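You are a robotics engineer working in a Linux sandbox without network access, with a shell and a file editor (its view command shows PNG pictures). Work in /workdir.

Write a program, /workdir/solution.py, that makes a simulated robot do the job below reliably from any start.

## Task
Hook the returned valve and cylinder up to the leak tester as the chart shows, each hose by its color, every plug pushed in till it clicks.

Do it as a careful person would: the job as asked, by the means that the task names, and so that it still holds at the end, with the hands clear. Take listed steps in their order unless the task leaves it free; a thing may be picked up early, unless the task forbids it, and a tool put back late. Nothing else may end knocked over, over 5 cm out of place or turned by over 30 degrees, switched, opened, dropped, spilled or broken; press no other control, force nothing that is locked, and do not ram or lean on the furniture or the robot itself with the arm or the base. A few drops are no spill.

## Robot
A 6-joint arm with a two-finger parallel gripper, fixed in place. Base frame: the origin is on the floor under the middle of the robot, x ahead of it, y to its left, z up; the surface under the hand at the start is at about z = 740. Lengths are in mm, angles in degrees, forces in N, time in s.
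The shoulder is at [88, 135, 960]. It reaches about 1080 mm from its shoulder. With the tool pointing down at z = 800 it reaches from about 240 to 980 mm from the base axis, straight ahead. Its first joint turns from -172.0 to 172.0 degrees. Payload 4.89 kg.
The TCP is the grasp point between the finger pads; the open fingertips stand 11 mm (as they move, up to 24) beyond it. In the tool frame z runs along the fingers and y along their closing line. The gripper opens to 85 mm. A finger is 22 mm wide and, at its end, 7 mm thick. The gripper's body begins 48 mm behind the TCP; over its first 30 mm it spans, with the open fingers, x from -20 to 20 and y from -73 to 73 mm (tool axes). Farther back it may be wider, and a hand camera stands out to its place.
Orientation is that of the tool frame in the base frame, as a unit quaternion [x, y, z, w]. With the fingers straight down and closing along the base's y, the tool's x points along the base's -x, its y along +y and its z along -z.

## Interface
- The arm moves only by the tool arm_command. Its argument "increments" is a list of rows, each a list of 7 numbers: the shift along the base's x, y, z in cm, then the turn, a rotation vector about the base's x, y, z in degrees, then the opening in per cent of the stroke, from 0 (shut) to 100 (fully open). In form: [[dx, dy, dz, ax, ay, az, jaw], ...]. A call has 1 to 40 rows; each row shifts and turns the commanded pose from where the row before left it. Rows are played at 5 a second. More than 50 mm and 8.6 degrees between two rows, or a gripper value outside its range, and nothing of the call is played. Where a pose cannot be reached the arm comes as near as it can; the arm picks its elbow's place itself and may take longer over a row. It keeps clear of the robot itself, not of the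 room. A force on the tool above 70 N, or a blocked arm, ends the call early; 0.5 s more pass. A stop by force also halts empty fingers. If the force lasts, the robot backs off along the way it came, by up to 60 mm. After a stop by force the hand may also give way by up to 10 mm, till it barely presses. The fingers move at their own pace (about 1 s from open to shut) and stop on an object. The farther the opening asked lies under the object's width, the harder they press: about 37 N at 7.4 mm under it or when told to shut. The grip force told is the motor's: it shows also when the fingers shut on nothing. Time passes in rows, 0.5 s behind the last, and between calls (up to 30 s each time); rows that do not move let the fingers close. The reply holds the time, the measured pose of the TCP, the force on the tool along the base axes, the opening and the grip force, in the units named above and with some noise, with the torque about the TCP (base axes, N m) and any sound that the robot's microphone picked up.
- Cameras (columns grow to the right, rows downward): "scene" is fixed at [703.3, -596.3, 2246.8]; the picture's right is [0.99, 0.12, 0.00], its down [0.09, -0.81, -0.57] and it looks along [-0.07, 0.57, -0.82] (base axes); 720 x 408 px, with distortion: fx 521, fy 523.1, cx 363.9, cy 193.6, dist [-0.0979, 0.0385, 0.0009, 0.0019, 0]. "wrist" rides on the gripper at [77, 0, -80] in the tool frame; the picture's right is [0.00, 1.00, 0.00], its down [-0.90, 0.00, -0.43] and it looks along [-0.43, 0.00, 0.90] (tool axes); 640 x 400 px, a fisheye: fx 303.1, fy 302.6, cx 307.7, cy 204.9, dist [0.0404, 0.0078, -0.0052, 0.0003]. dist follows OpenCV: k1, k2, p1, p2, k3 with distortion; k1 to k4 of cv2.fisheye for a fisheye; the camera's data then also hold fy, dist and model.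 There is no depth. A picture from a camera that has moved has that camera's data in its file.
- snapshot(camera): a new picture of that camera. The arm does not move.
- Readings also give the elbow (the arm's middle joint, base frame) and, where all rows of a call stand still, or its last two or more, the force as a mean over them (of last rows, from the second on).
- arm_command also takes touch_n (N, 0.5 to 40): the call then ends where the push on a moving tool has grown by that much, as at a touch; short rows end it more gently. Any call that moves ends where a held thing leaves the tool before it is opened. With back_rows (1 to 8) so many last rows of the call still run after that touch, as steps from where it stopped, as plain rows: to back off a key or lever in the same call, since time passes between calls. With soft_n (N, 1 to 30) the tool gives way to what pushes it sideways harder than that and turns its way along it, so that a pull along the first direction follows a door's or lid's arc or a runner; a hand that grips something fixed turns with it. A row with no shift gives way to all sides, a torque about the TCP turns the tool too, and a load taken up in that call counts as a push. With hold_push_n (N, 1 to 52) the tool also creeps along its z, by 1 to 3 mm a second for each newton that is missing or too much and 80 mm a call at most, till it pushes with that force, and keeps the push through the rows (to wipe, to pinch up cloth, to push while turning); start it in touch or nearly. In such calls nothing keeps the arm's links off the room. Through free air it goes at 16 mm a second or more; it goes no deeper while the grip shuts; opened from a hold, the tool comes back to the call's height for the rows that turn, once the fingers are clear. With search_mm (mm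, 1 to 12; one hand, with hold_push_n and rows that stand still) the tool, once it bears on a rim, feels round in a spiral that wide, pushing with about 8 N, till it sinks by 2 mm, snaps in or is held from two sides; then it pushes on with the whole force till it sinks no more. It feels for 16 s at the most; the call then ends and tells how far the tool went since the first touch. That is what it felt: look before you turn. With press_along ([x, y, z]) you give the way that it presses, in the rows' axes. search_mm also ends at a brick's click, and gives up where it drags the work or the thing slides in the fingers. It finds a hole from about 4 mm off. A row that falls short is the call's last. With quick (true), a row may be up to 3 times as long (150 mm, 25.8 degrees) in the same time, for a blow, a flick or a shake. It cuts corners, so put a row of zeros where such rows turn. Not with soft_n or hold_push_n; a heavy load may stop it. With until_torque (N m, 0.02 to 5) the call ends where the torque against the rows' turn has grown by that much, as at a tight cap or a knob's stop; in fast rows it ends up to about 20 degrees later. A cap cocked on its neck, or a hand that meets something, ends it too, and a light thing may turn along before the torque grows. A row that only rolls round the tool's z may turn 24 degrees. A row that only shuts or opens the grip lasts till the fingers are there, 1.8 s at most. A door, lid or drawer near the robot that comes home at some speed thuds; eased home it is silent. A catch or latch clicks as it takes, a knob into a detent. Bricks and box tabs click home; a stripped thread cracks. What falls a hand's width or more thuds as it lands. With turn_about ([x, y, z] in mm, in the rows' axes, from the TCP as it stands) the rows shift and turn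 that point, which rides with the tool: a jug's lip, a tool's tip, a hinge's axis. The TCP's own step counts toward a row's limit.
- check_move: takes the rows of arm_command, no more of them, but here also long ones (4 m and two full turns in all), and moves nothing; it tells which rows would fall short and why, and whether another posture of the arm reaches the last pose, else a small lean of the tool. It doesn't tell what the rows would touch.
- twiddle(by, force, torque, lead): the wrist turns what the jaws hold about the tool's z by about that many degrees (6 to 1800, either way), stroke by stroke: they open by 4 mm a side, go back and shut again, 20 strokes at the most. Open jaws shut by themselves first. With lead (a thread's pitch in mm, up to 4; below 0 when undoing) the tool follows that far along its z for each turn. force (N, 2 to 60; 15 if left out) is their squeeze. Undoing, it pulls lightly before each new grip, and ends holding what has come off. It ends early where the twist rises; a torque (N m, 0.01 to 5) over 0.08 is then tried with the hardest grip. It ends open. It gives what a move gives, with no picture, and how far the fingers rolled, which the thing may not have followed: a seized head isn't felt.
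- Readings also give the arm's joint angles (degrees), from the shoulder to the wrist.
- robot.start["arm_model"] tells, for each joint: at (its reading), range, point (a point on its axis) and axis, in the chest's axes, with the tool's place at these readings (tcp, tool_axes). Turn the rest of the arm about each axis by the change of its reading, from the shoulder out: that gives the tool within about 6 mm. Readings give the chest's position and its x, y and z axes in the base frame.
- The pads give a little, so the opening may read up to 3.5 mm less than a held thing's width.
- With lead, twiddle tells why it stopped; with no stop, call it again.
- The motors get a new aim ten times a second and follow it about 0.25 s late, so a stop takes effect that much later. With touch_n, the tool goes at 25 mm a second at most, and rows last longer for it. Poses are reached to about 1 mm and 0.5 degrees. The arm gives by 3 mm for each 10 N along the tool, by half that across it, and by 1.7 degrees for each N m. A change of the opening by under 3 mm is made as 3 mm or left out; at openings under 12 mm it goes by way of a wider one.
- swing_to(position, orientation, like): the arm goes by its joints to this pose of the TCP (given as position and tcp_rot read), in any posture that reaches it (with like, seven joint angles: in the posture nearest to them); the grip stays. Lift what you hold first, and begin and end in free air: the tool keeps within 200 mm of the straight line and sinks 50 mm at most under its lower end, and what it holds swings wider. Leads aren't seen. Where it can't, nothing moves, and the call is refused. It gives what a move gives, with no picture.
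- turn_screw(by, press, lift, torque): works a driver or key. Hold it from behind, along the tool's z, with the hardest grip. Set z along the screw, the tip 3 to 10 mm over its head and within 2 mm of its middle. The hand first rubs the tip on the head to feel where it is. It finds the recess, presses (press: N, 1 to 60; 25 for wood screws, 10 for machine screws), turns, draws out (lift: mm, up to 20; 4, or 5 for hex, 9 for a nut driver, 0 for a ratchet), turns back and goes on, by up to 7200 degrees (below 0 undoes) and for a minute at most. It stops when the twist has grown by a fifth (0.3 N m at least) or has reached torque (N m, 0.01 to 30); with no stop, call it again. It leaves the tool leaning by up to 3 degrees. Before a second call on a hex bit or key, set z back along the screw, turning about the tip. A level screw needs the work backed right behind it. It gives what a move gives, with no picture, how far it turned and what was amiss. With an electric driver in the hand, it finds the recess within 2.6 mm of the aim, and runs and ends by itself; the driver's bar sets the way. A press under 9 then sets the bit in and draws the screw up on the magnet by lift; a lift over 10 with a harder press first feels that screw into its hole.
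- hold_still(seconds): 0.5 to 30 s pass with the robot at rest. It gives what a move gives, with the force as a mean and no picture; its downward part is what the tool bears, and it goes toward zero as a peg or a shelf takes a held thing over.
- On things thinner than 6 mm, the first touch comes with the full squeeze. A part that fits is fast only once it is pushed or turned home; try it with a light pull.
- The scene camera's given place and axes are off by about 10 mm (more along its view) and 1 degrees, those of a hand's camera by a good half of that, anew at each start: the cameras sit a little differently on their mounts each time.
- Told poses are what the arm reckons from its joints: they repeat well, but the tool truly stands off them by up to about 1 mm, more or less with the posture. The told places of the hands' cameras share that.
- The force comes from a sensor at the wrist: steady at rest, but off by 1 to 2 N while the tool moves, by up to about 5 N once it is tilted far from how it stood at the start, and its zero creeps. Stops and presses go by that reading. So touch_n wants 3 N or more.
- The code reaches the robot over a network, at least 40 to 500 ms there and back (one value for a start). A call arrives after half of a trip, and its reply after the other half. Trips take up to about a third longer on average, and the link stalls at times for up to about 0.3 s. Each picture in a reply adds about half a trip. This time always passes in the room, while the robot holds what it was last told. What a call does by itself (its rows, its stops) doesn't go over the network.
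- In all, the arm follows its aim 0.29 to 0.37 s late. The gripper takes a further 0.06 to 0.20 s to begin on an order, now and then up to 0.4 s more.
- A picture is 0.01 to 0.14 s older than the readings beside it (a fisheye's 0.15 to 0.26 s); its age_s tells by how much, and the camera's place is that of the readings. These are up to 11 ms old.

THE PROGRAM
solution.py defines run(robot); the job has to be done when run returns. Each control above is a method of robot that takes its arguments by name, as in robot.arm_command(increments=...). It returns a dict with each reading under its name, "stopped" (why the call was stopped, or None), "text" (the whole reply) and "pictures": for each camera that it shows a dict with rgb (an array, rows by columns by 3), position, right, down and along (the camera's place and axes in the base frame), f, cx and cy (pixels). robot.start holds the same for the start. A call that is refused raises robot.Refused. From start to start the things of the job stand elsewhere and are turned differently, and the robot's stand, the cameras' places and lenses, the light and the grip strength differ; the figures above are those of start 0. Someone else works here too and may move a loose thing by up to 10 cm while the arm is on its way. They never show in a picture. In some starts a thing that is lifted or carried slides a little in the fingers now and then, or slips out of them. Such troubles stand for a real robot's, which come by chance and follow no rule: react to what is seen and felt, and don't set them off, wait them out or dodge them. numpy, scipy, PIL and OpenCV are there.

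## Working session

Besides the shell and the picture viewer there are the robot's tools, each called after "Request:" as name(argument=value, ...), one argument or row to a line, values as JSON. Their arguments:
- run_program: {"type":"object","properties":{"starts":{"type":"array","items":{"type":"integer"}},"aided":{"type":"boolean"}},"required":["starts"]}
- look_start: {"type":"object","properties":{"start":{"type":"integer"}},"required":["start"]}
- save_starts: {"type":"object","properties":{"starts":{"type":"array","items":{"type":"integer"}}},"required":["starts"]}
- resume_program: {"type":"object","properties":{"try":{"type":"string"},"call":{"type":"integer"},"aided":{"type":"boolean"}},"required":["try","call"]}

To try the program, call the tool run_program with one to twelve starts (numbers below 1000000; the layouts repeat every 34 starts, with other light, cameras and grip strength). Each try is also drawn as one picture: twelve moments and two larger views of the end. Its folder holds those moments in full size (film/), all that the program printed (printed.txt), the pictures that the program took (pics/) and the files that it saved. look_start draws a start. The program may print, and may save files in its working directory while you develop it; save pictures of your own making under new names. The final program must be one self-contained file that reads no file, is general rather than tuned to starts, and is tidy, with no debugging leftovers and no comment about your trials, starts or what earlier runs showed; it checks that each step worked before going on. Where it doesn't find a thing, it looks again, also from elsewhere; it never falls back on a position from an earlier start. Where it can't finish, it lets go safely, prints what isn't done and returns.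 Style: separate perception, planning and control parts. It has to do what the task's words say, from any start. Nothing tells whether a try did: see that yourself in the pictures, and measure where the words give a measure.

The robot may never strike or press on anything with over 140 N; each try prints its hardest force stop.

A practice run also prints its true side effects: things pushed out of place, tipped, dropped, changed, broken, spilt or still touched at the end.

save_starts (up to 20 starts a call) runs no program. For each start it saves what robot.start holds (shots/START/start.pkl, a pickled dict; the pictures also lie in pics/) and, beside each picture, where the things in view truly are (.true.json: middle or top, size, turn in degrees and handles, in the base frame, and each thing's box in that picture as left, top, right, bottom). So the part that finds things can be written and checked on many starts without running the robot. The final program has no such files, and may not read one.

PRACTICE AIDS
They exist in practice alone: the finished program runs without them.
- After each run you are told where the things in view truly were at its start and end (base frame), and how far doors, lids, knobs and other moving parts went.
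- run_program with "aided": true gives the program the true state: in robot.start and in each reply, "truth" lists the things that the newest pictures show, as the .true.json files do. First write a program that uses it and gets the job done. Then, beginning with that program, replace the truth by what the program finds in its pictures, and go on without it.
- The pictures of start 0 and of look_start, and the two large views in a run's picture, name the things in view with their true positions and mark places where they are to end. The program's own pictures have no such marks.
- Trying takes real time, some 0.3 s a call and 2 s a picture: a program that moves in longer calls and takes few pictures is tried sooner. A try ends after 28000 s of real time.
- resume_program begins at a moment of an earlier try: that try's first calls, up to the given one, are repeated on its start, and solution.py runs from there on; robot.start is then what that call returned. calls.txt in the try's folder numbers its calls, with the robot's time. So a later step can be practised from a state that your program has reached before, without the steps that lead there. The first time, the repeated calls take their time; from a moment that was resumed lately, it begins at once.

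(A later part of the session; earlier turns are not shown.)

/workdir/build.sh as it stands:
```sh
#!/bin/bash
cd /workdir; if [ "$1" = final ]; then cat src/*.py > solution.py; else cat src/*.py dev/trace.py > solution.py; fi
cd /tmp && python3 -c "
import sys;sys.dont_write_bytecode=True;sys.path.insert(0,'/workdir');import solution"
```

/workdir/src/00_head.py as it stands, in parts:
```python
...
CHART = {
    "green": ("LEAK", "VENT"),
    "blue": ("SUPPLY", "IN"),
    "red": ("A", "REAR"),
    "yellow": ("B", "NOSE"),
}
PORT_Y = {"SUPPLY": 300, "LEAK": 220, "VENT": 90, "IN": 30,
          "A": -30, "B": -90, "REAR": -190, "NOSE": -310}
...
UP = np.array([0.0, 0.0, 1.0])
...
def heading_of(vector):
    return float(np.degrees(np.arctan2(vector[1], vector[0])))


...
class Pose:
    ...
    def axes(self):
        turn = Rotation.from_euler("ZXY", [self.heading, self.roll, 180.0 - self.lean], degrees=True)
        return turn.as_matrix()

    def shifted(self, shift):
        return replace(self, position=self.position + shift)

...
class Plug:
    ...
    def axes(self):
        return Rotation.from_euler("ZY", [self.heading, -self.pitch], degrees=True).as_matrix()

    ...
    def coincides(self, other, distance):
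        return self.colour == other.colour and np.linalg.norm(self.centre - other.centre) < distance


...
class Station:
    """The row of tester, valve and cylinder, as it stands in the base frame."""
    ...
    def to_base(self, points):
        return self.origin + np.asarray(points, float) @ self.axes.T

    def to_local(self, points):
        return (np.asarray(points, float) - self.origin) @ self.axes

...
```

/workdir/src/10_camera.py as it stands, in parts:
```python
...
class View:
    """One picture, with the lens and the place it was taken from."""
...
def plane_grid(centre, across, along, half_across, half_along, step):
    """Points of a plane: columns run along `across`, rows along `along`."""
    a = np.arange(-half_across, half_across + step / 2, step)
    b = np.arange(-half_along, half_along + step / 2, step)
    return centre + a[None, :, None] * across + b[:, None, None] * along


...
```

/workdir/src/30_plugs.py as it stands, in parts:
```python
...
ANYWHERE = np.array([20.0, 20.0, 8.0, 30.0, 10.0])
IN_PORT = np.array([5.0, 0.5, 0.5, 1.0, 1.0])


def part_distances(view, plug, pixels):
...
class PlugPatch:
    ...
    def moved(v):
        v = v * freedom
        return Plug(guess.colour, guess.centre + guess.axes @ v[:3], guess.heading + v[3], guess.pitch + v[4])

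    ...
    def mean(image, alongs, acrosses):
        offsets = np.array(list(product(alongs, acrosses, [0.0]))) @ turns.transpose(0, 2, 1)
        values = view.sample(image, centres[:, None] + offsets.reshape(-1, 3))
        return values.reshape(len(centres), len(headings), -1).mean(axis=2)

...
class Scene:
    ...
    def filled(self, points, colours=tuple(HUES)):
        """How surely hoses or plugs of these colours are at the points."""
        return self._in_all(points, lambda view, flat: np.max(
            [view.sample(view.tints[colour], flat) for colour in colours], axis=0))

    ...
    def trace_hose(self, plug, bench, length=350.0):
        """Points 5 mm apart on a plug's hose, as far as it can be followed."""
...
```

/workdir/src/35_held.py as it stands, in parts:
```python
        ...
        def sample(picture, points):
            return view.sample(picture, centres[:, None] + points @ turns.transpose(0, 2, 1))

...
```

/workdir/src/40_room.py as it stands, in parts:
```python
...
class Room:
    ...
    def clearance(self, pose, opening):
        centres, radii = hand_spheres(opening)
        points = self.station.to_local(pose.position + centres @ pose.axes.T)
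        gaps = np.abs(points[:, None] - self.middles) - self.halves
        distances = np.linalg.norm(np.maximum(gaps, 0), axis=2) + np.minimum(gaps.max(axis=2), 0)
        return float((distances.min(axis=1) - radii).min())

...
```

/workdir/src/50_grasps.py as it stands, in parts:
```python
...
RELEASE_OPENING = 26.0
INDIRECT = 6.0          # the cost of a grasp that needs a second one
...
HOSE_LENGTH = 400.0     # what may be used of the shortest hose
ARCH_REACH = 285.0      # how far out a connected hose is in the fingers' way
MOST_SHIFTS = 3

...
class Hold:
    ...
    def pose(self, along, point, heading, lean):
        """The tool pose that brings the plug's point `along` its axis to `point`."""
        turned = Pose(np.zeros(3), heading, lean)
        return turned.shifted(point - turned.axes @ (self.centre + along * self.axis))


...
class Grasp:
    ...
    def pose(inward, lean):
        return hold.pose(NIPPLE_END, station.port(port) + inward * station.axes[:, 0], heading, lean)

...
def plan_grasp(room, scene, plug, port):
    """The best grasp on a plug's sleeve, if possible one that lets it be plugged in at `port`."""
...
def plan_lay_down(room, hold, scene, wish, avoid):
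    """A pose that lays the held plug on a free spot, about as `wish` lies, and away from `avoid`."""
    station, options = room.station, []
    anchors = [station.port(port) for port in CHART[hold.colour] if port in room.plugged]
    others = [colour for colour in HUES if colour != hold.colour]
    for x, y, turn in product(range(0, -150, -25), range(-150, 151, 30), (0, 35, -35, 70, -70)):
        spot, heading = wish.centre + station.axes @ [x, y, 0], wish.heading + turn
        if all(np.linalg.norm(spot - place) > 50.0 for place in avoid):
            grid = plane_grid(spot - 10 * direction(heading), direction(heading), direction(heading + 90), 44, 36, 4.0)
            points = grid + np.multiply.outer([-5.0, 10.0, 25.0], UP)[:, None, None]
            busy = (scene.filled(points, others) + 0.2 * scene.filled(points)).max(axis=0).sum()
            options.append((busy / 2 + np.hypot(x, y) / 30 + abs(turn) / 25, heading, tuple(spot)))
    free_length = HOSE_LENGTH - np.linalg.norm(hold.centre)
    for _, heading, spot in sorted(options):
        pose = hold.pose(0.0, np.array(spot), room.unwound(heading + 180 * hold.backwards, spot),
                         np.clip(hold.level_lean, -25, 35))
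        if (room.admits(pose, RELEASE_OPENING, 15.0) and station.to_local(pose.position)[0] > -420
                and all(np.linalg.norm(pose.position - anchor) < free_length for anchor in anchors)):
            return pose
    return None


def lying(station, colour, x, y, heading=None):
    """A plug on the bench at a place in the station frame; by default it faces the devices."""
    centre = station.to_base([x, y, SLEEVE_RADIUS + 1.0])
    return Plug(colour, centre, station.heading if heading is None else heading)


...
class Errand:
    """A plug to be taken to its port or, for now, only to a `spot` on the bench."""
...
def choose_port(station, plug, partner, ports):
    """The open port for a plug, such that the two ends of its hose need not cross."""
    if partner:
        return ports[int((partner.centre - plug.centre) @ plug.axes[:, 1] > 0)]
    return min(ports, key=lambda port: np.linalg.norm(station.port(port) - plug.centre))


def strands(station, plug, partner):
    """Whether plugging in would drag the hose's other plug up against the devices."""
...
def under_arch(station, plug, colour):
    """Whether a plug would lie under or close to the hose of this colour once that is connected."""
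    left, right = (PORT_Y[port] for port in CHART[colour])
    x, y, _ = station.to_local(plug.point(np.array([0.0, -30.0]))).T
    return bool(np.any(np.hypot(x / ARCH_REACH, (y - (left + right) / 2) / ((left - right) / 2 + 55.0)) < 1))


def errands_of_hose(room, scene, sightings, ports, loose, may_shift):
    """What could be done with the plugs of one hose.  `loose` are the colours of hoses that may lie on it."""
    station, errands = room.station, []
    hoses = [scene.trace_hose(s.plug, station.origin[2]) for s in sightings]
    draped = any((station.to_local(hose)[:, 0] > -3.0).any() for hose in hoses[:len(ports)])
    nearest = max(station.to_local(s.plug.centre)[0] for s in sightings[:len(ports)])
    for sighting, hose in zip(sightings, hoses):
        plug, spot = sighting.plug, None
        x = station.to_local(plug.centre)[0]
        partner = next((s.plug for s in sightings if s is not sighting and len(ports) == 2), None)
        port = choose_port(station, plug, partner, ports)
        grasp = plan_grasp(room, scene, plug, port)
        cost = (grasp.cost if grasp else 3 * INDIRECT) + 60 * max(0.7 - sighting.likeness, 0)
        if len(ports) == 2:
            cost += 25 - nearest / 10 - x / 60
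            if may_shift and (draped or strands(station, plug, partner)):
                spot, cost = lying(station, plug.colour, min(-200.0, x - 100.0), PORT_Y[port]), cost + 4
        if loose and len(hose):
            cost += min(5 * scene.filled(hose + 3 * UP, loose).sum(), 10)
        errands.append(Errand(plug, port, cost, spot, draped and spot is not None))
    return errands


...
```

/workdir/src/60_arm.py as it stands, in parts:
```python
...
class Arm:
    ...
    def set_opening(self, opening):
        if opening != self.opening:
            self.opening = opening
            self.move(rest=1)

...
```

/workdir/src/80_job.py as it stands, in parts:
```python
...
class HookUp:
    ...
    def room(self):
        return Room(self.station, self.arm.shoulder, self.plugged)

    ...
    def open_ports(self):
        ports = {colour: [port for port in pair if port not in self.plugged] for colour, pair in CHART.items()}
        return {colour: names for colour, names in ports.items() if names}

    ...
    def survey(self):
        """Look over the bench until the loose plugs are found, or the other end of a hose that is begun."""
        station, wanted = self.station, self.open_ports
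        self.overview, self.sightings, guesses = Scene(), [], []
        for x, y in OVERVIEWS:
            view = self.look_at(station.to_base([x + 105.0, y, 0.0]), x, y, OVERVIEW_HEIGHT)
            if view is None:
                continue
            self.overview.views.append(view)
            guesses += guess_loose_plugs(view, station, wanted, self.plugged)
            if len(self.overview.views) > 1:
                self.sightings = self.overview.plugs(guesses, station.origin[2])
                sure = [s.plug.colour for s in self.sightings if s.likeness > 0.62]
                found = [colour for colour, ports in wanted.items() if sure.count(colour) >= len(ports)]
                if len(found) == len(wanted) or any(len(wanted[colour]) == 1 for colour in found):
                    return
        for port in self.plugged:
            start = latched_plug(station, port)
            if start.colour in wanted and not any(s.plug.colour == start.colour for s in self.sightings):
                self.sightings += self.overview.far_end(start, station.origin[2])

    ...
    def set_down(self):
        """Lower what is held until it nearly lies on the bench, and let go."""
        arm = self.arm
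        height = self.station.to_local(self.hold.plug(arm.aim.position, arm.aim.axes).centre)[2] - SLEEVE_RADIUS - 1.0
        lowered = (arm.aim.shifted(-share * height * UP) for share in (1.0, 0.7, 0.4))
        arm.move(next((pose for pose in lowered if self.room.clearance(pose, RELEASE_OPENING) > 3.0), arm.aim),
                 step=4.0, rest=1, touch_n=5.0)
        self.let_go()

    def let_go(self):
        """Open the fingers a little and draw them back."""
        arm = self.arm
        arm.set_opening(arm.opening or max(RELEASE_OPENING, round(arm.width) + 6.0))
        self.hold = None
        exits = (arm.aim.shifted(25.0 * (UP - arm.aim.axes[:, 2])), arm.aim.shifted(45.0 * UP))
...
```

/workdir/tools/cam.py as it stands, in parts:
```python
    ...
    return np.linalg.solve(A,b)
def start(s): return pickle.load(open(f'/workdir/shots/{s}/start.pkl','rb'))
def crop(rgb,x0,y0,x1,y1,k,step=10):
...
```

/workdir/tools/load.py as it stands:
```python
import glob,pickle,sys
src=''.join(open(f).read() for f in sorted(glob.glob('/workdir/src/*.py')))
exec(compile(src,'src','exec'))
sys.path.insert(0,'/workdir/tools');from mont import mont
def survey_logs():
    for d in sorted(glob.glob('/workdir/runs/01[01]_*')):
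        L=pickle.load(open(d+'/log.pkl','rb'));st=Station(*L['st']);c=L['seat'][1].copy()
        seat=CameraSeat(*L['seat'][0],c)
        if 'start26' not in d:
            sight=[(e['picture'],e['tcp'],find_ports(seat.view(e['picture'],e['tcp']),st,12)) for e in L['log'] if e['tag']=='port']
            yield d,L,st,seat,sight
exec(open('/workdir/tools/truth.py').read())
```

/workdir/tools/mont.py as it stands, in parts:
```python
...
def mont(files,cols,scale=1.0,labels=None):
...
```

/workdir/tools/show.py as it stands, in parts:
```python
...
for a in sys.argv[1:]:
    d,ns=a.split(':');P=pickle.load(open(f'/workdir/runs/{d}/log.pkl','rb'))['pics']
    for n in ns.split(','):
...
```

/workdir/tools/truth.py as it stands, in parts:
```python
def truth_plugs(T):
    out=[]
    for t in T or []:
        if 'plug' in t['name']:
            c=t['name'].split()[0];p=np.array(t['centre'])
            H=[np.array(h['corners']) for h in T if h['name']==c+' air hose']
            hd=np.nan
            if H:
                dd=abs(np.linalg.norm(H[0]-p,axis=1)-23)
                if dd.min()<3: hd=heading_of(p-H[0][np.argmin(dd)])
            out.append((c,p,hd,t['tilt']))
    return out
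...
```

View /workdir/v/a.png

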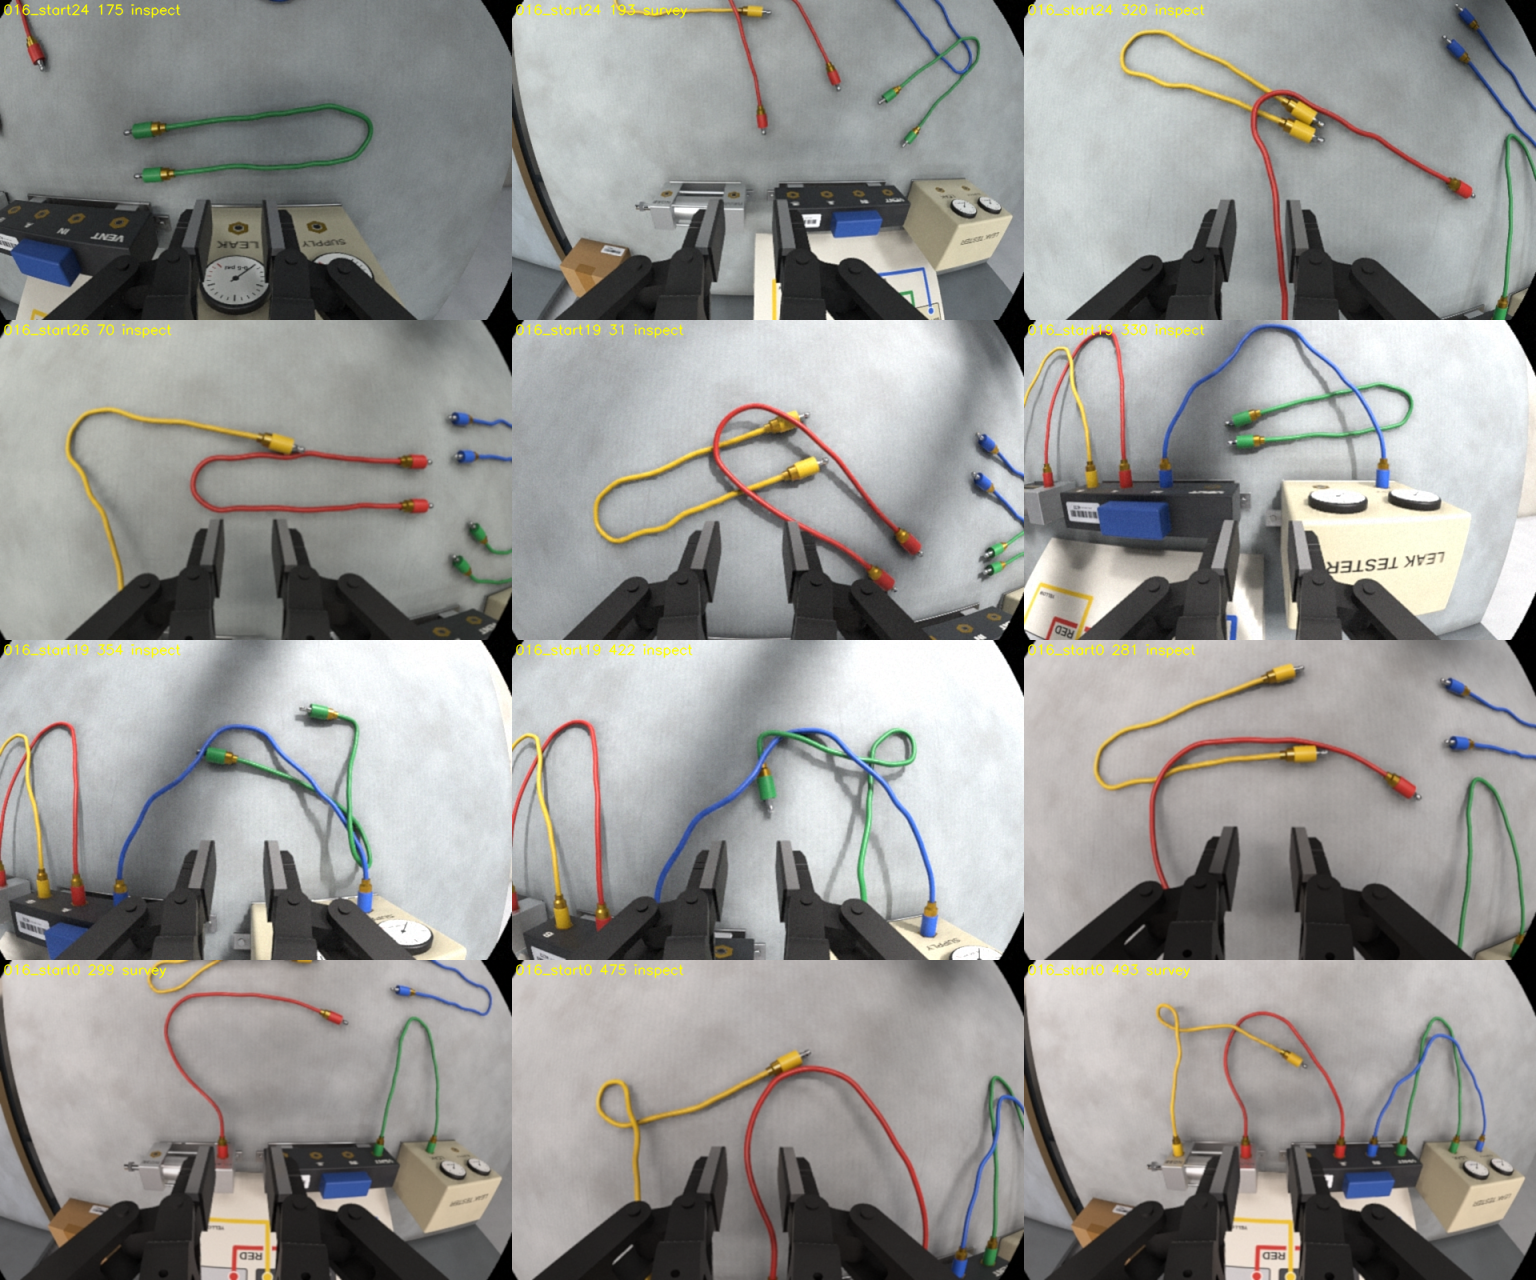

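```bash
cd /workdir && sed -n '180,194p' runs/016_start24/calls.txt | cut -c1-250; ls runs/016_start24 runs/016_start24/film | head -30
```

```text
180 436.2 s arm_command
181 438.1 s arm_command
182 441.4 s arm_command
183 443.0 s arm_command
184 444.6 s arm_command
185 447.2 s arm_command
186 456.6 s arm_command
187 459.5 s arm_command
188 461.2 s arm_command
189 463.4 s arm_command
190 467.0 s arm_command
191 467.4 s snapshot
192 471.5 s arm_command
193 471.9 s snapshot
194 475.5 s arm_command
runs/016_start24:
calls.txt
film
film.png
log.pkl
log.txt
pics
printed.txt
solution.py

runs/016_start24/film:
00_0s.png
01_46s.png
02_85s.png
03_137s.png
04_198s.png
05_287s.png
06_463s.png
07_638s.png
08_832s.png
09_975s.png
10_1149s.png
11_1313s.png
```

View /workdir/runs/016_start24/film/06_463s.png

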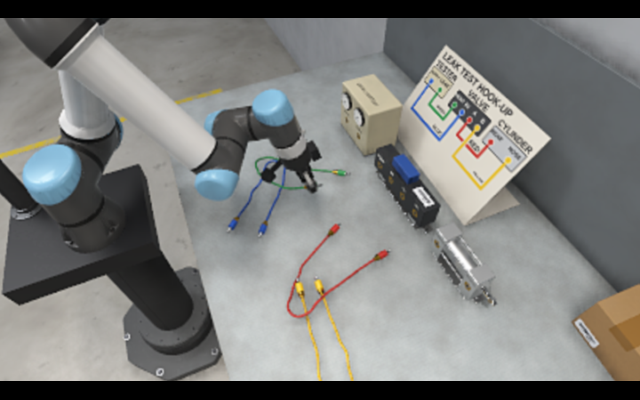

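```bash
cd /workdir && cat > /tmp/t.py <<'E'
exec(open('tools/load.py').read())
ims=[];lab=[]
for d in ['016_start24','016_start19','016_start0','011_start11','011_start12','011_start33']:
    s=int(d.split('start')[1]);S=pickle.load(open(f'shots/{s}/start.pkl','rb'));L=pickle.load(open(f'runs/{d}/log.pkl','rb'));st=Station(*L['st'])
    v=View(S['pictures']['scene'])
    g=plane_grid(st.to_base([-200,0,0]),-st.axes[:,1],-st.axes[:,0],900,600,3.0)
    im=v.sample(v.picture['rgb'],g)[...,::-1].copy()
    for x in (-500,-400,-300,0): 
        r=int((-200+600-x)/3);cv2.line(im,(0,r),(15,r),(0,0,255));cv2.putText(im,str(x),(16,r+4),0,.35,(0,0,255))
        for y in range(-800,801,200): cv2.circle(im,(int((900-y)/3),r),1,(0,0,255),-1)
    ims.append(im);lab.append(f"{d} {st.origin.round()} {st.heading:.0f}")
cv2.imwrite('v/a.png',mont(ims,3,0.9,lab))
E
python3 /tmp/t.py
```

```text
(no output)
```

View /workdir/v/a.png

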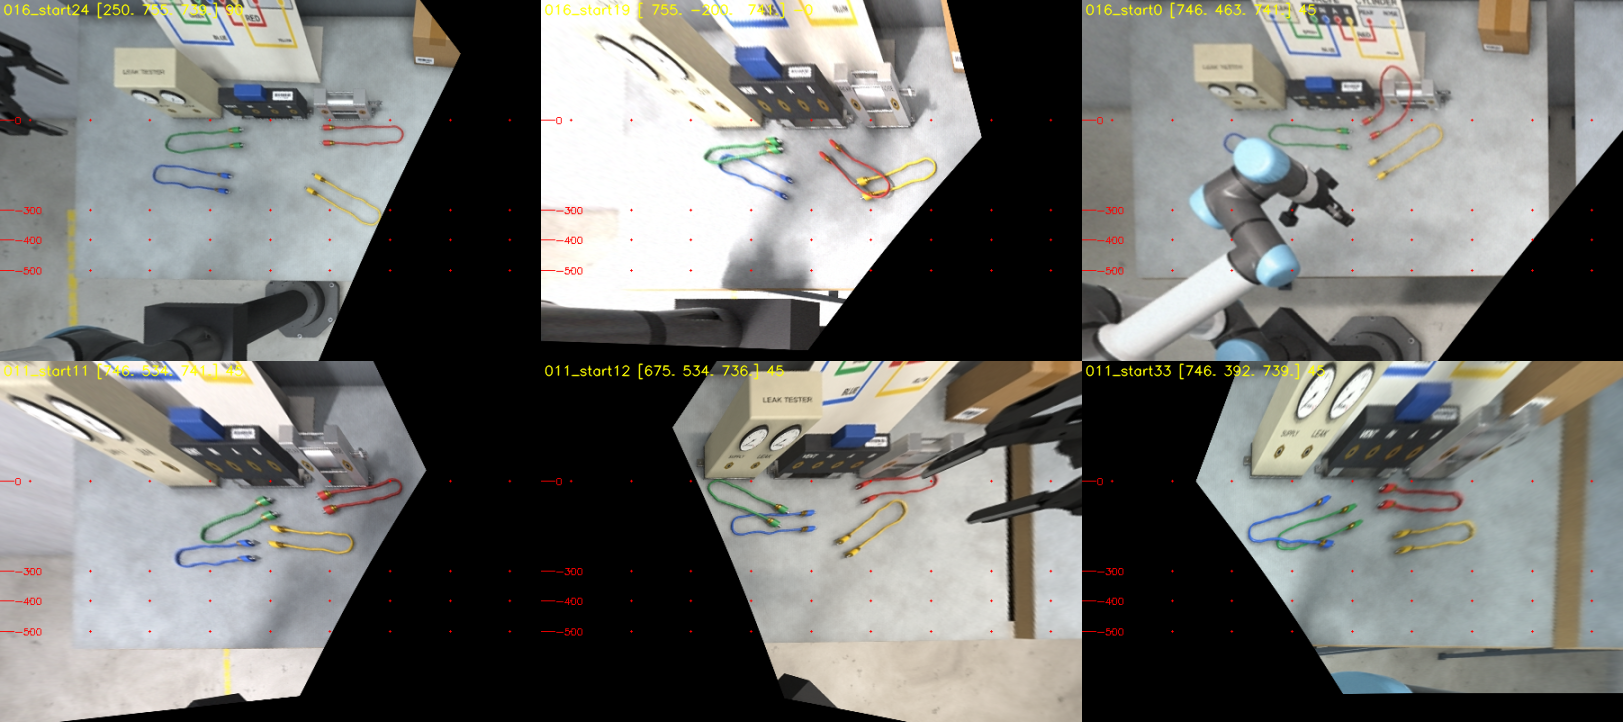

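```bash
cd /workdir && cat > /tmp/t.py <<'E'
exec(open('tools/load.py').read())
import json
ims=[];lab=[]
for s in range(34):
    T=json.load(open(f'shots/{s}/pics/000_scene.true.json'))['things']
    H={t['name'].split()[0]:np.array(t['corners']) for t in T if 'air hose' in t['name']}
    P=truth_plugs(T)
    L=np.mean([p[1] for p in P if p[0] in('blue','green')]+[H[c].mean(0) for c in H if c in ('blue','green')],0);R=np.mean([p[1] for p in P if p[0] in('red','yellow')]+[H[c].mean(0) for c in H if c in ('red','yellow')],0)
    hd=45*round((heading_of(L-R)-90)/45);A=Station(np.zeros(3),hd)
    c0=A.to_local((L+R)/2)+[150,0,0]
    im=np.full((200,380,3),255,np.uint8);col=dict(red=(0,0,255),green=(0,160,0),blue=(255,0,0),yellow=(0,190,230))
    px=lambda p:(int(190-(A.to_local(p)-c0)[1]/2.6),int(30-(A.to_local(p)-c0)[0]/2.6))
    for c,h in H.items():
        if len(h)==4: 
            cv2.polylines(im,[np.array([px(h[k]) for k in (2,1,0,3)])],False,col[c],2) if 1 else 0
    for c,p,h,t in P: cv2.circle(im,px(p),4,col[c],-1)
    cv2.rectangle(im,(0,0),(379,199),(0,0,0));cv2.putText(im,str(s),(4,20),0,.6,(0,0,0),2);ims.append(im)
ims+=[ims[0]*0]
cv2.imwrite('v/a.png',cv2.resize(np.vstack([np.hstack(ims[i:i+5]) for i in range(0,35,5)]),None,fx=.75,fy=.75,interpolation=cv2.INTER_AREA))
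E
python3 /tmp/t.py
```

```text
(no output)
```

View /workdir/v/a.png

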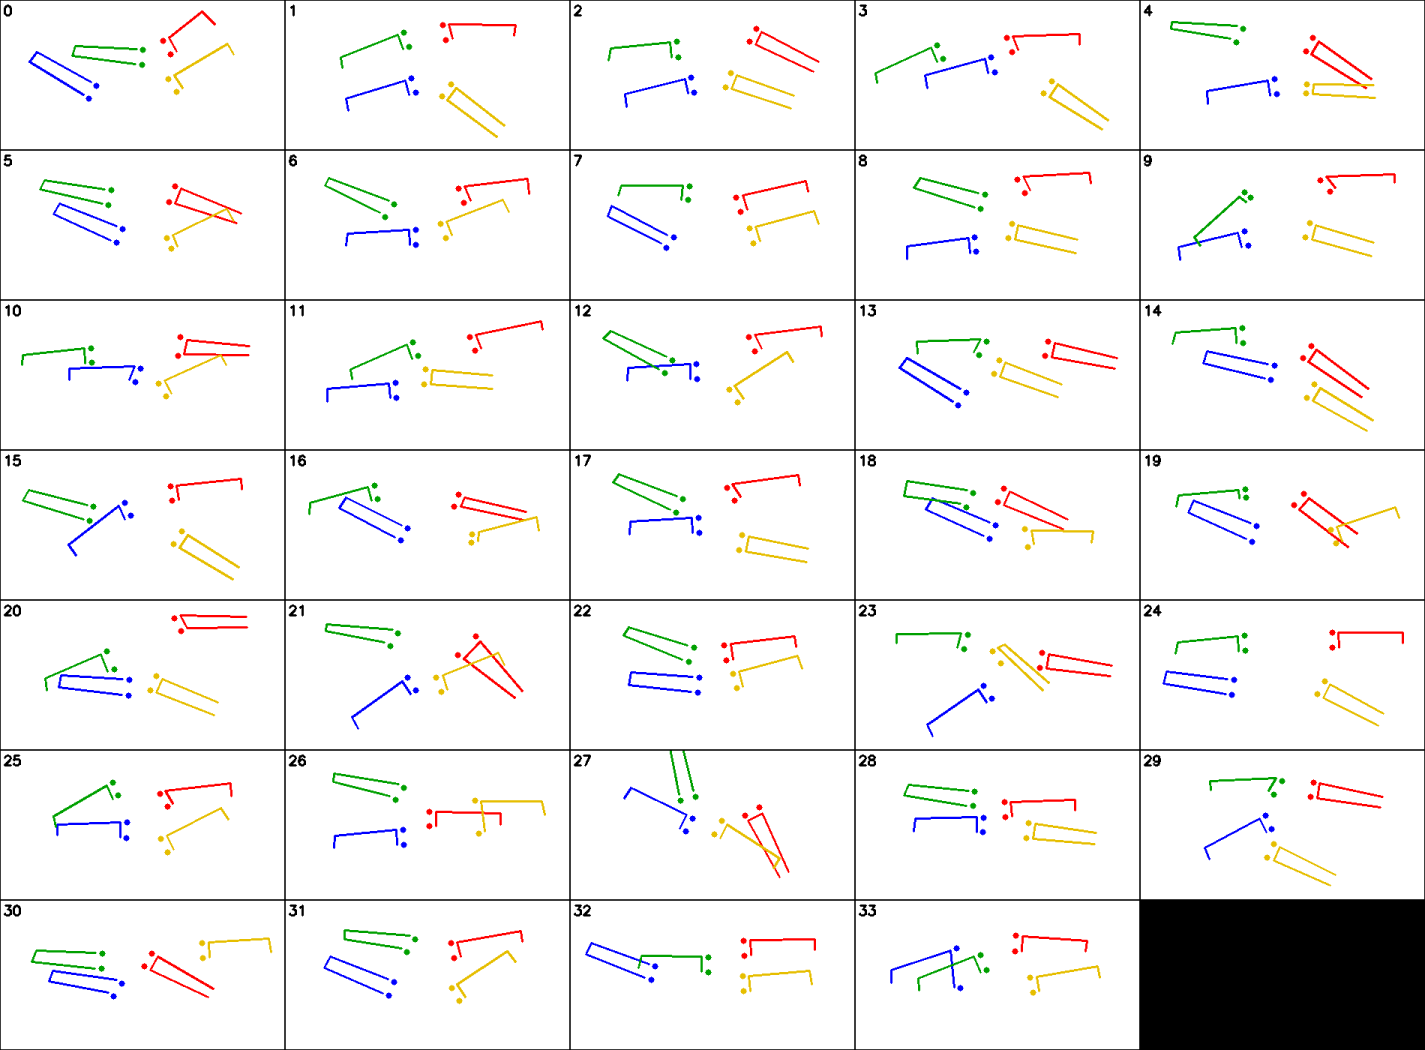

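```bash
cd /workdir && python3 - <<'E'
p='src/50_grasps.py';s=open(p).read()
a=s.index('def errands_of_hose');s=s[:a]+'''def encloses(colour, other):
    """Whether the ports of one hose lie either side of the other's."""
    (left, right), (other_left, other_right) = ([PORT_Y[port] for port in CHART[c]] for c in (colour, other))
    return left > other_left and right < other_right


def errands_of_hose(room, scene, sightings, ports, loose, may_shift):
    """What could be done with the plugs of one hose.  `loose` are the colours of hoses that may lie on it.
    A hose that is begun comes first, then those nearest the devices."""
    station, errands = room.station, []
    hoses = [scene.trace_hose(s.plug, station.origin[2]) for s in sightings]
    draped = any((station.to_local(hose)[:, 0] > -3.0).any() for hose in hoses[:len(ports)])
    nearest = max(station.to_local(s.plug.centre)[0] for s in sightings[:len(ports)])
    for sighting, hose in zip(sightings, hoses):
        plug, spot = sighting.plug, None
        x = station.to_local(plug.centre)[0]
        partner = next((s.plug for s in sightings if s is not sighting and len(ports) == 2), None)
        port = choose_port(station, plug, partner, ports)
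        grasp = plan_grasp(room, scene, plug, port)
        cost = (grasp.cost if grasp else 3 * INDIRECT) + 60 * max(0.7 - sighting.likeness, 0)
        if len(ports) == 2:
            cost += 25 - max(nearest, -220) / 6 - x / 60 + 30 * any(encloses(plug.colour, other) for other in loose)
            if may_shift and (draped or strands(station, plug, partner)):
                spot, cost = lying(station, plug.colour, min(-200.0, x - 100.0), PORT_Y[port]), cost + 4
        if loose and len(hose):
            cost += min(5 * scene.filled(hose + 3 * UP, loose).sum(), 10)
        errands.append(Errand(plug, port, cost, spot, draped and spot is not None))
    return errands


def make_way(station, errands, colour):
    """The errand that draws another hose back from where the hose of this colour will arch, if any.
    Its outer plug goes first, so that its two ends do not cross."""
    def x(errand):
        return station.to_local(errand.plug.centre)[0]

    blockers = [e for e in errands if under_arch(station, e.plug, colour)
                and (x(e) < -140 or encloses(e.plug.colour, colour))]
    if not blockers:
        return None
    blocker = max(blockers, key=x)
    first = min((e for e in errands if e is blocker or e.plug.colour == blocker.plug.colour and x(e) > PARKING - 10), key=x)
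    spot = lying(station, first.plug.colour, PARKING - 50.0 * (first is not blocker),
                 station.to_local(first.plug.centre)[1], first.plug.heading)
    return replace(first, spot=spot)


def next_errand(room, scene, sightings, open_ports, setbacks, shifted):
    """What to do next, or None.  `setbacks` are plugs whose errands failed; `shifted` names a hose's
    colour for each time that it was only moved."""
    errands = []
    for colour, ports in open_ports.items():
        own = [s for s in sightings if s.plug.colour == colour][:len(ports) + 1]
        loose = [other for other in open_ports if other != colour and len(open_ports[other]) == 2]
        if own:
            errands += errands_of_hose(room, scene, own, ports, loose, shifted.count(colour) < MOST_SHIFTS)

    def failures(errand):
        return sum(errand.plug.coincides(other, 15.0) for other in setbacks)

    best = min(errands, key=lambda errand: errand.cost + 12 * failures(errand), default=None)
    if best is None:
        return None
    sure = [s.plug for s in sightings if s.likeness > SURE]
    movable = [e for e in errands if e.plug.colour != best.plug.colour and len(open_ports[e.plug.colour]) == 2
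               and any(e.plug is plug for plug in sure) and not failures(e) and shifted.count(e.plug.colour) < MOST_SHIFTS]
    return make_way(room.station, movable, best.plug.colour) or best


'''
s=s.replace('''ARCH_REACH = 285.0      # how far out a connected hose is in the fingers' way
''','''ARCH_REACH = 270.0      # how far out a connected hose is in the fingers' way
PARKING = -300.0        # x in the station frame for plugs that have to wait
''')
s=s.replace("station.to_local(pose.position)[0] > -420","min(station.to_local([pose.position, spot])[:, 0]) > -390")
open(p,'w').write(s)
p='src/30_plugs.py';s=open(p).read()
s=s.replace('''IN_PORT = np.array([5.0, 0.5, 0.5, 1.0, 1.0])
''','''IN_PORT = np.array([5.0, 0.5, 0.5, 1.0, 1.0])
SURE = 0.62             # the likeness from which a sighting is taken for a plug
''')
open(p,'w').write(s)
p='src/80_job.py';s=open(p).read()
s=s.replace("if s.likeness > 0.62]","if s.likeness > SURE]")
s=s.replace('''                 step=4.0, rest=1, touch_n=5.0)
        self.let_go()

    def let_go(self):
        """Open the fingers a little and draw them back."""
        arm = self.arm
        arm.set_opening(arm.opening or max(RELEASE_OPENING, round(arm.width) + 6.0))
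''','''                 step=4.0, rest=1, touch_n=5.0)
        self.let_go(next((opening for opening in (52.0, 38.0) if self.room.clearance(arm.aim, opening) > 5.0), RELEASE_OPENING))

    def let_go(self, opening=RELEASE_OPENING):
        """Open the fingers and draw them back."""
        arm = self.arm
        arm.set_opening(arm.opening or max(opening, round(arm.width) + 6.0))
''')
open(p,'w').write(s)
E
./build.sh
```

```text
(no output)
```

Request:
run_program(
  starts=[67,49,46,52,55,57,43,50],
  aided=true,
)

```text
start 67: the program ran to its end; ended at 120 s after 68 calls; force stops 2, the hardest at 78 N; side effects: none; picture: runs/017_start67/film.png
truly, at the start (base frame, mm): blue air hose middle [456.0, 445.0, 746.0]; blue hose plug middle [522.0, 305.0, 749.0], turned -37.0 degrees; blue hose plug middle [610.0, 414.0, 748.0], turned 72.0 degrees; green air hose middle [514.0, 373.0, 744.0]; green hose plug middle [630.0, 287.0, 748.0], turned -148.0 degrees; green hose plug middle [652.0, 338.0, 748.0], turned 87.0 degrees; red air hose middle [862.0, 176.0, 744.0]; red hose plug middle [746.0, 262.0, 748.0], turned -168.0 degrees; red hose plug middle [785.0, 298.0, 748.0], turned 61.0 degrees; yellow air hose middle [820.0, 59.0, 744.0]; yellow hose plug middle [688.0, 117.0, 748.0], turned -158.0 degrees; yellow hose plug middle [717.0, 160.0, 748.0], turned -175.0 degrees
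truly, at the end (base frame, mm): blue air hose middle [456.0, 445.0, 746.0]; blue hose plug middle [522.0, 305.0, 749.0], turned -37.0 degrees; blue hose plug middle [610.0, 414.0, 748.0], turned 72.0 degrees; green air hose middle [514.0, 373.0, 744.0]; green hose plug middle [630.0, 287.0, 748.0], turned -148.0 degrees; green hose plug middle [652.0, 338.0, 748.0], turned 87.0 degrees; red air hose middle [862.0, 176.0, 744.0]; red hose plug middle [746.0, 262.0, 748.0], turned -168.0 degrees; red hose plug middle [785.0, 298.0, 748.0], turned 61.0 degrees; yellow air hose middle [820.0, 59.0, 744.0]; yellow hose plug middle [688.0, 117.0, 748.0], turned -158.0 degrees; yellow hose plug middle [717.0, 160.0, 748.0], turned -175.0 degrees
Not done: the tester, valve and cylinder were not found; no hose is connected.

start 49: the program ran to its end; ended at 1220 s after 617 calls; force stops 0; side effects: none; picture: runs/017_start49/film.png
truly, at the start (base frame, mm): blue air hose middle [494.0, 365.0, 744.0]; blue hose plug middle [624.0, 315.0, 748.0], turned 88.0 degrees; blue hose plug middle [641.0, 364.0, 748.0], turned -119.0 degrees; green air hose middle [462.0, 539.0, 744.0]; green hose plug middle [511.0, 404.0, 749.0], turned 80.0 degrees; green hose plug middle [556.0, 430.0, 748.0], turned 168.0 degrees; red air hose middle [890.0, 186.0, 744.0]; red hose plug middle [762.0, 252.0, 748.0], turned -159.0 degrees; red hose plug middle [793.0, 293.0, 748.0], turned 71.0 degrees; yellow air hose middle [716.0, 10.0, 744.0]; yellow hose plug middle [661.0, 142.0, 748.0], turned 158.0 degrees; yellow hose plug middle [711.0, 153.0, 748.0], turned 142.0 degrees
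truly, at the end (base frame, mm): blue air hose middle [503.0, 445.0, 772.0]; blue hose plug middle [682.0, 441.0, 790.0], turned -46.0 degrees; blue hose plug middle [491.0, 632.0, 790.0], turned -70.0 degrees; green air hose middle [495.0, 433.0, 765.0]; green hose plug middle [639.0, 483.0, 790.0], turned -46.0 degrees; green hose plug middle [547.0, 575.0, 790.0], turned -102.0 degrees; red air hose middle [685.0, 245.0, 765.0]; red hose plug middle [724.0, 399.0, 790.0], turned -44.0 degrees; red hose plug middle [837.0, 285.0, 790.0], turned -41.0 degrees; yellow air hose middle [752.0, 186.0, 768.0]; yellow hose plug middle [767.0, 356.0, 790.0], turned -43.0 degrees; yellow hose plug middle [922.0, 201.0, 790.0], turned -27.0 degrees
red to A: there is no room for the fingers at the plug
All four hoses are connected.

start 46: the program ran to its end; ended at 1489 s after 731 calls; force stops 0; side effects: none; picture: runs/017_start46/film.png
truly, at the start (base frame, mm): blue air hose middle [466.0, 533.0, 744.0]; blue hose plug middle [551.0, 417.0, 748.0], turned 65.0 degrees; blue hose plug middle [587.0, 455.0, 748.0], turned 179.0 degrees; green air hose middle [467.0, 652.0, 745.0]; green hose plug middle [485.0, 512.0, 748.0], turned -174.0 degrees; green hose plug middle [536.0, 524.0, 748.0], turned 168.0 degrees; red air hose middle [888.0, 291.0, 744.0]; red hose plug middle [761.0, 343.0, 748.0], turned -135.0 degrees; red hose plug middle [779.0, 391.0, 748.0], turned 81.0 degrees; yellow air hose middle [738.0, 261.0, 744.0]; yellow hose plug middle [594.0, 260.0, 748.0], turned -142.0 degrees; yellow hose plug middle [603.0, 311.0, 748.0], turned -151.0 degrees
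truly, at the end (base frame, mm): blue air hose middle [466.0, 554.0, 767.0]; blue hose plug middle [646.0, 548.0, 790.0], turned 103.0 degrees; blue hose plug middle [455.0, 738.0, 790.0], turned -79.0 degrees; green air hose middle [453.0, 593.0, 773.0]; green hose plug middle [603.0, 590.0, 790.0], turned -46.0 degrees; green hose plug middle [511.0, 682.0, 790.0], turned -35.0 degrees; red air hose middle [640.0, 365.0, 765.0]; red hose plug middle [688.0, 505.0, 790.0], turned -37.0 degrees; red hose plug middle [802.0, 392.0, 790.0], turned -38.0 degrees; yellow air hose middle [629.0, 344.0, 756.0]; yellow hose plug middle [731.0, 463.0, 790.0], turned 135.0 degrees; yellow hose plug middle [770.0, 356.0, 749.0], turned 113.0 degrees
green to VENT: the hose does not come along
yellow to NOSE: there is no room for the fingers at the plug or its hose
yellow to NOSE: there is no room for the fingers at the plug or its hose
yellow to NOSE: there is no room for the fingers at the plug or its hose
yellow to NOSE: there is no room for the fingers at the plug or its hose
yellow to NOSE: there is no room for the fingers at the plug or its hose
yellow to NOSE: there is no room for the fingers at the plug or its hose
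yellow to NOSE: there is no room for the fingers at the plug or its hose
yellow to NOSE: there is no room for the fingers at the plug or its hose
yellow to NOSE: there is no room for the fingers at the plug or its hose
yellow to NOSE: there is no room for the fingers at the plug or its hose
yellow to NOSE: there is no room for the fingers at the plug or its hose
yellow to NOSE: there is no room for the fingers at the plug or its hose
yellow to NOSE: there is no room for the fingers at the plug or its hose
yellow to NOSE: there is no room for the fingers at the plug or its hose
yellow to NOSE: there is no room for the fingers at the plug or its hose
yellow to NOSE: there is no room for the fingers at the plug or its hose
yellow to NOSE: there is no room for the fingers at the plug or its hose
yellow to NOSE: there is no room for the fingers at the plug or its hose
yellow to NOSE: there is no room for the fingers at the plug or its hose
yellow to NOSE: there is no room for the fingers at the plug or its hose
yellow to NOSE: there is no room for the fingers at the plug or its hose
yellow to NOSE: there is no room for the fingers at the plug or its hose
yellow to NOSE: there is no room for the fingers at the plug or its hose
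yellow to NOSE: there is no room for the fingers at the plug or its hose
yellow to NOSE: there is no room for the fingers at the plug or its hose
yellow to NOSE: there is no room for the fingers at the plug or its hose
Not done: the yellow hose is not in NOSE.

start 52: the program ran to its end; ended at 956 s after 491 calls; force stops 0; side effects: none; picture: runs/017_start52/film.png
truly, at the start (base frame, mm): blue air hose middle [519.0, 508.0, 744.0]; blue hose plug middle [544.0, 366.0, 748.0], turned 39.0 degrees; blue hose plug middle [593.0, 384.0, 748.0], turned 177.0 degrees; green air hose middle [518.0, 628.0, 745.0]; green hose plug middle [565.0, 502.0, 748.0], turned 22.0 degrees; green hose plug middle [615.0, 518.0, 749.0], turned 45.0 degrees; red air hose middle [728.0, 313.0, 744.0]; red hose plug middle [653.0, 436.0, 748.0], turned 146.0 degrees; red hose plug middle [702.0, 454.0, 748.0], turned 45.0 degrees; yellow air hose middle [735.0, 186.0, 745.0]; yellow hose plug middle [617.0, 252.0, 750.0], turned 4.0 degrees; yellow hose plug middle [654.0, 302.0, 749.0], turned -88.0 degrees
truly, at the end (base frame, mm): blue air hose middle [499.0, 520.0, 769.0]; blue hose plug middle [681.0, 512.0, 790.0], turned -44.0 degrees; blue hose plug middle [490.0, 703.0, 790.0], turned 179.0 degrees; green air hose middle [504.0, 497.0, 766.0]; green hose plug middle [638.0, 555.0, 790.0], turned 147.0 degrees; green hose plug middle [547.0, 646.0, 790.0], turned 136.0 degrees; red air hose middle [684.0, 317.0, 765.0]; red hose plug middle [724.0, 469.0, 790.0], turned -36.0 degrees; red hose plug middle [837.0, 357.0, 790.0], turned 127.0 degrees; yellow air hose middle [766.0, 271.0, 774.0]; yellow hose plug middle [766.0, 427.0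, 790.0], turned 141.0 degrees; yellow hose plug middle [922.0, 272.0, 790.0], turned 145.0 degrees; hook-up chart middle [873.0, 591.0, 873.0], turned -49.0 degrees
yellow to NOSE: no plug is where it was seen
yellow to B: no plug is where it was seen
All four hoses are connected.

start 55: the program ran to its end; ended at 953 s after 500 calls; force stops 0; side effects: none; picture: runs/017_start55/film.png
truly, at the start (base frame, mm): blue air hose middle [454.0, 61.0, 744.0]; blue hose plug middle [512.0, -70.0, 748.0], turned 50.0 degrees; blue hose plug middle [555.0, -41.0, 748.0], turned -169.0 degrees; green air hose middle [720.0, 140.0, 744.0]; green hose plug middle [664.0, 20.0, 748.0], turned 34.0 degrees; green hose plug middle [709.0, -7.0, 748.0], turned 126.0 degrees; red air hose middle [569.0, -350.0, 747.0]; red hose plug middle [632.0, -216.0, 749.0], turned -54.0 degrees; red hose plug middle [697.0, -278.0, 749.0], turned -74.0 degrees; yellow air hose middle [583.0, -280.0, 745.0]; yellow hose plug middle [506.0, -159.0, 749.0], turned -133.0 degrees; yellow hose plug middle [554.0, -140.0, 748.0], turned -164.0 degrees
truly, at the end (base frame, mm): blue air hose middle [619.0, 65.0, 771.0]; blue hose plug middle [744.0, -70.0, 790.0], turned -89.0 degrees; blue hose plug middle [744.0, 200.0, 790.0], turned -125.0 degrees; green air hose middle [610.0, 32.0, 766.0]; green hose plug middle [744.0, -10.0, 790.0], turned -82.0 degrees; green hose plug middle [744.0, 120.0, 790.0], turned 94.0 degrees; red air hose middle [616.0, -236.0, 763.0]; red hose plug middle [744.0, -130.0, 790.0], turned -85.0 degrees; red hose plug middle [744.0, -290.0, 790.0], turned -53.0 degrees; yellow air hose middle [648.0, -275.0, 773.0];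 yellow hose plug middle [744.0, -190.0, 789.0], turned -95.0 degrees; yellow hose plug middle [744.0, -410.0, 790.0], turned 90.0 degrees
All four hoses are connected.

start 57: the program crashed; ended at 456 s after 214 calls; force stops 0; side effects: none; picture: runs/017_start57/film.png
truly, at the start (base frame, mm): blue air hose middle [504.0, 289.0, 744.0]; blue hose plug middle [637.0, 234.0, 748.0], turned 94.0 degrees; blue hose plug middle [648.0, 285.0, 748.0], turned -125.0 degrees; green air hose middle [622.0, 544.0, 744.0]; green hose plug middle [689.0, 423.0, 748.0], turned 153.0 degrees; green hose plug middle [734.0, 450.0, 748.0], turned 176.0 degrees; red air hose middle [935.0, 92.0, 744.0]; red hose plug middle [830.0, 191.0, 749.0], turned -162.0 degrees; red hose plug middle [872.0, 222.0, 748.0], turned 58.0 degrees; yellow air hose middle [802.0, 225.0, 744.0]; yellow hose plug middle [745.0, 298.0, 748.0], turned -112.0 degrees; yellow hose plug middle [754.0, 349.0, 748.0], turned 121.0 degrees
truly, at the end (base frame, mm): blue air hose middle [504.0, 289.0, 744.0]; blue hose plug middle [637.0, 234.0, 748.0], turned 96.0 degrees; blue hose plug middle [648.0, 285.0, 749.0], turned 167.0 degrees; green air hose middle [460.0, 285.0, 748.0]; green hose plug middle [552.0, 380.0, 749.0], turned 11.0 degrees; green hose plug middle [533.0, 417.0, 749.0], turned 7.0 degrees; red air hose middle [797.0, 205.0, 765.0]; red hose plug middle [830.0, 363.0, 790.0], turned -44.0 degrees; red hose plug middle [943.0, 250.0, 790.0], turned 110.0 degrees; yellow air hose middle [905.0, 121.0, 765.0]; yellow hose plug middle [1028.0, 165.0, 790.0], turned 70.0 degrees; yellow hose plug middle [1002.0, 43.0, 750.0], turned 151.0 degrees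; hook-up chart middle [983.0, 527.0, 873.0], turned -52.0 degrees
yellow to B: the fingers shut to 0.0 mm
yellow to B: no plug is where it was seen
Traceback (most recent call last):
  File "solution.py", line 1521, in run
    try: _run(_R(robot))
         ~~~~^^^^^^^^^^^
  File "solution.py", line 1431, in run
    job.work()
    ~~~~~~~~^^
  File "solution.py", line 1415, in work
    busy = self.step()
  File "solution.py", line 1405, in step
    self.do_errand(errand)
    ~~~~~~~~~~~~~~^^^^^^^^
  File "solution.py", line 1465, in g
    try: r=f(self,*a,**k)
           ~^^^^^^^^^^^^^
  File "solution.py", line 1379, in do_errand
    self.tug(scene, plug or errand.plug)
    ~~~~~~~~^^^^^^^^^^^^^^^^^^^^^^^^^^^^
  File "solution.py", line 1465, in g
    try: r=f(self,*a,**k)
           ~^^^^^^^^^^^^^
  File "solution.py", line 1234, in tug
    grasp, trailing = plan_tug(self.room, scene, plug)
                      ~~~~~~~~^^^^^^^^^^^^^^^^^^^^^^^^
  File "solution.py", line 817, in plan_tug
    hose = scene.trace_hose(plug, bench, 280.0)
  File "solution.py", line 536, in trace_hose
    fits = (0.6 * self.filled(ahead, [plug.colour]) + 0.4 * self.filled(ahead)).mean(axis=1)
                  ~~~~~~~~~~~^^^^^^^^^^^^^^^^^^^^^^
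  File "solution.py", line 495, in filled
    return self._in_all(points, lambda view, flat: np.max(
           ~~~~~~~~~~~~^^^^^^^^^^^^^^^^^^^^^^^^^^^^^^^^^^^
  File "solution.py", line 490, in _in_all
    least = np.where(shown, [measure(view, flat) for view in self.views], np.inf).min(axis=0)
ValueError: zero-size array to reduction operation minimum which has no identity

start 43: the program ran to its end; ended at 1230 s after 523 calls; force stops 0; side effects: none; picture: runs/017_start43/film.png
truly, at the start (base frame, mm): blue air hose middle [348.0, 433.0, 746.0]; blue hose plug middle [454.0, 334.0, 748.0], turned -124.0 degrees; blue hose plug middle [479.0, 377.0, 748.0], turned -122.0 degrees; green air hose middle [436.0, 465.0, 745.0]; green hose plug middle [577.0, 446.0, 748.0], turned 90.0 degrees; green hose plug middle [576.0, 472.0, 748.0], turned 84.0 degrees; red air hose middle [898.0, 213.0, 744.0]; red hose plug middle [786.0, 266.0, 748.0], turned -114.0 degrees; red hose plug middle [791.0, 316.0, 748.0], turned 91.0 degrees; yellow air hose middle [703.0, 102.0, 744.0]; yellow hose plug middle [614.0, 214.0, 748.0], turned 174.0 degrees; yellow hose plug middle [659.0, 238.0, 748.0], turned 158.0 degrees
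truly, at the end (base frame, mm): blue air hose middle [498.0, 451.0, 766.0]; blue hose plug middle [681.0, 441.0, 790.0], turned -52.0 degrees; blue hose plug middle [490.0, 632.0, 790.0], turned -47.0 degrees; green air hose middle [502.0, 537.0, 791.0]; green hose plug middle [638.0, 484.0, 790.0], turned 131.0 degrees; green hose plug middle [547.0, 575.0, 789.0], turned 147.0 degrees; red air hose middle [667.0, 275.0, 766.0]; red hose plug middle [724.0, 398.0, 790.0], turned -8.0 degrees; red hose plug middle [837.0, 286.0, 790.0], turned 124.0 degrees; yellow air hose middle [752.0, 187.0, 767.0]; yellow hose plug middle [766.0, 357.0, 790.0], turned -38.0 degrees; yellow hose plug middle [922.0, 201.0, 790.0], turned -14.0 degrees
All four hoses are connected.

start 50: the program ran to its end; ended at 1311 s after 644 calls; force stops 0; side effects: none; picture: runs/017_start50/film.png
truly, at the start (base frame, mm): blue air hose middle [481.0, 526.0, 745.0]; blue hose plug middle [499.0, 384.0, 748.0], turned 16.0 degrees; blue hose plug middle [545.0, 398.0, 748.0], turned 17.0 degrees; green air hose middle [435.0, 635.0, 744.0]; green hose plug middle [544.0, 542.0, 749.0], turned -44.0 degrees; green hose plug middle [569.0, 585.0, 748.0], turned 156.0 degrees; red air hose middle [806.0, 230.0, 749.0]; red hose plug middle [714.0, 337.0, 749.0], turned -126.0 degrees; red hose plug middle [753.0, 356.0, 749.0], turned -138.0 degrees; yellow air hose middle [798.0, 142.0, 745.0]; yellow hose plug middle [667.0, 206.0, 748.0], turned 78.0 degrees; yellow hose plug middle [689.0, 225.0, 749.0], turned 6.0 degrees
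truly, at the end (base frame, mm): blue air hose middle [497.0, 523.0, 770.0]; blue hose plug middle [491.0, 703.0, 790.0], turned -42.0 degrees; blue hose plug middle [681.0, 512.0, 790.0], turned -39.0 degrees; green air hose middle [503.0, 520.0, 779.0]; green hose plug middle [639.0, 554.0, 790.0], turned -39.0 degrees; green hose plug middle [547.0, 646.0, 790.0], turned -33.0 degrees; red air hose middle [712.0, 310.0, 773.0]; red hose plug middle [724.0, 468.0, 790.0], turned 137.0 degrees; red hose plug middle [837.0, 356.0, 789.0], turned 144.0 degrees; yellow air hose middle [818.0, 297.0, 776.0]; yellow hose plug middle [766.0, 426.0, 790.0], turned -44.0 degrees; yellow hose plug middle [922.0, 271.0, 790.0], turned 135.0 degrees
yellow to NOSE: the hand was held up on its way
yellow to NOSE: there is no room for the fingers at the plug
yellow to NOSE: the hand was held up on its way
All four hoses are connected.
```

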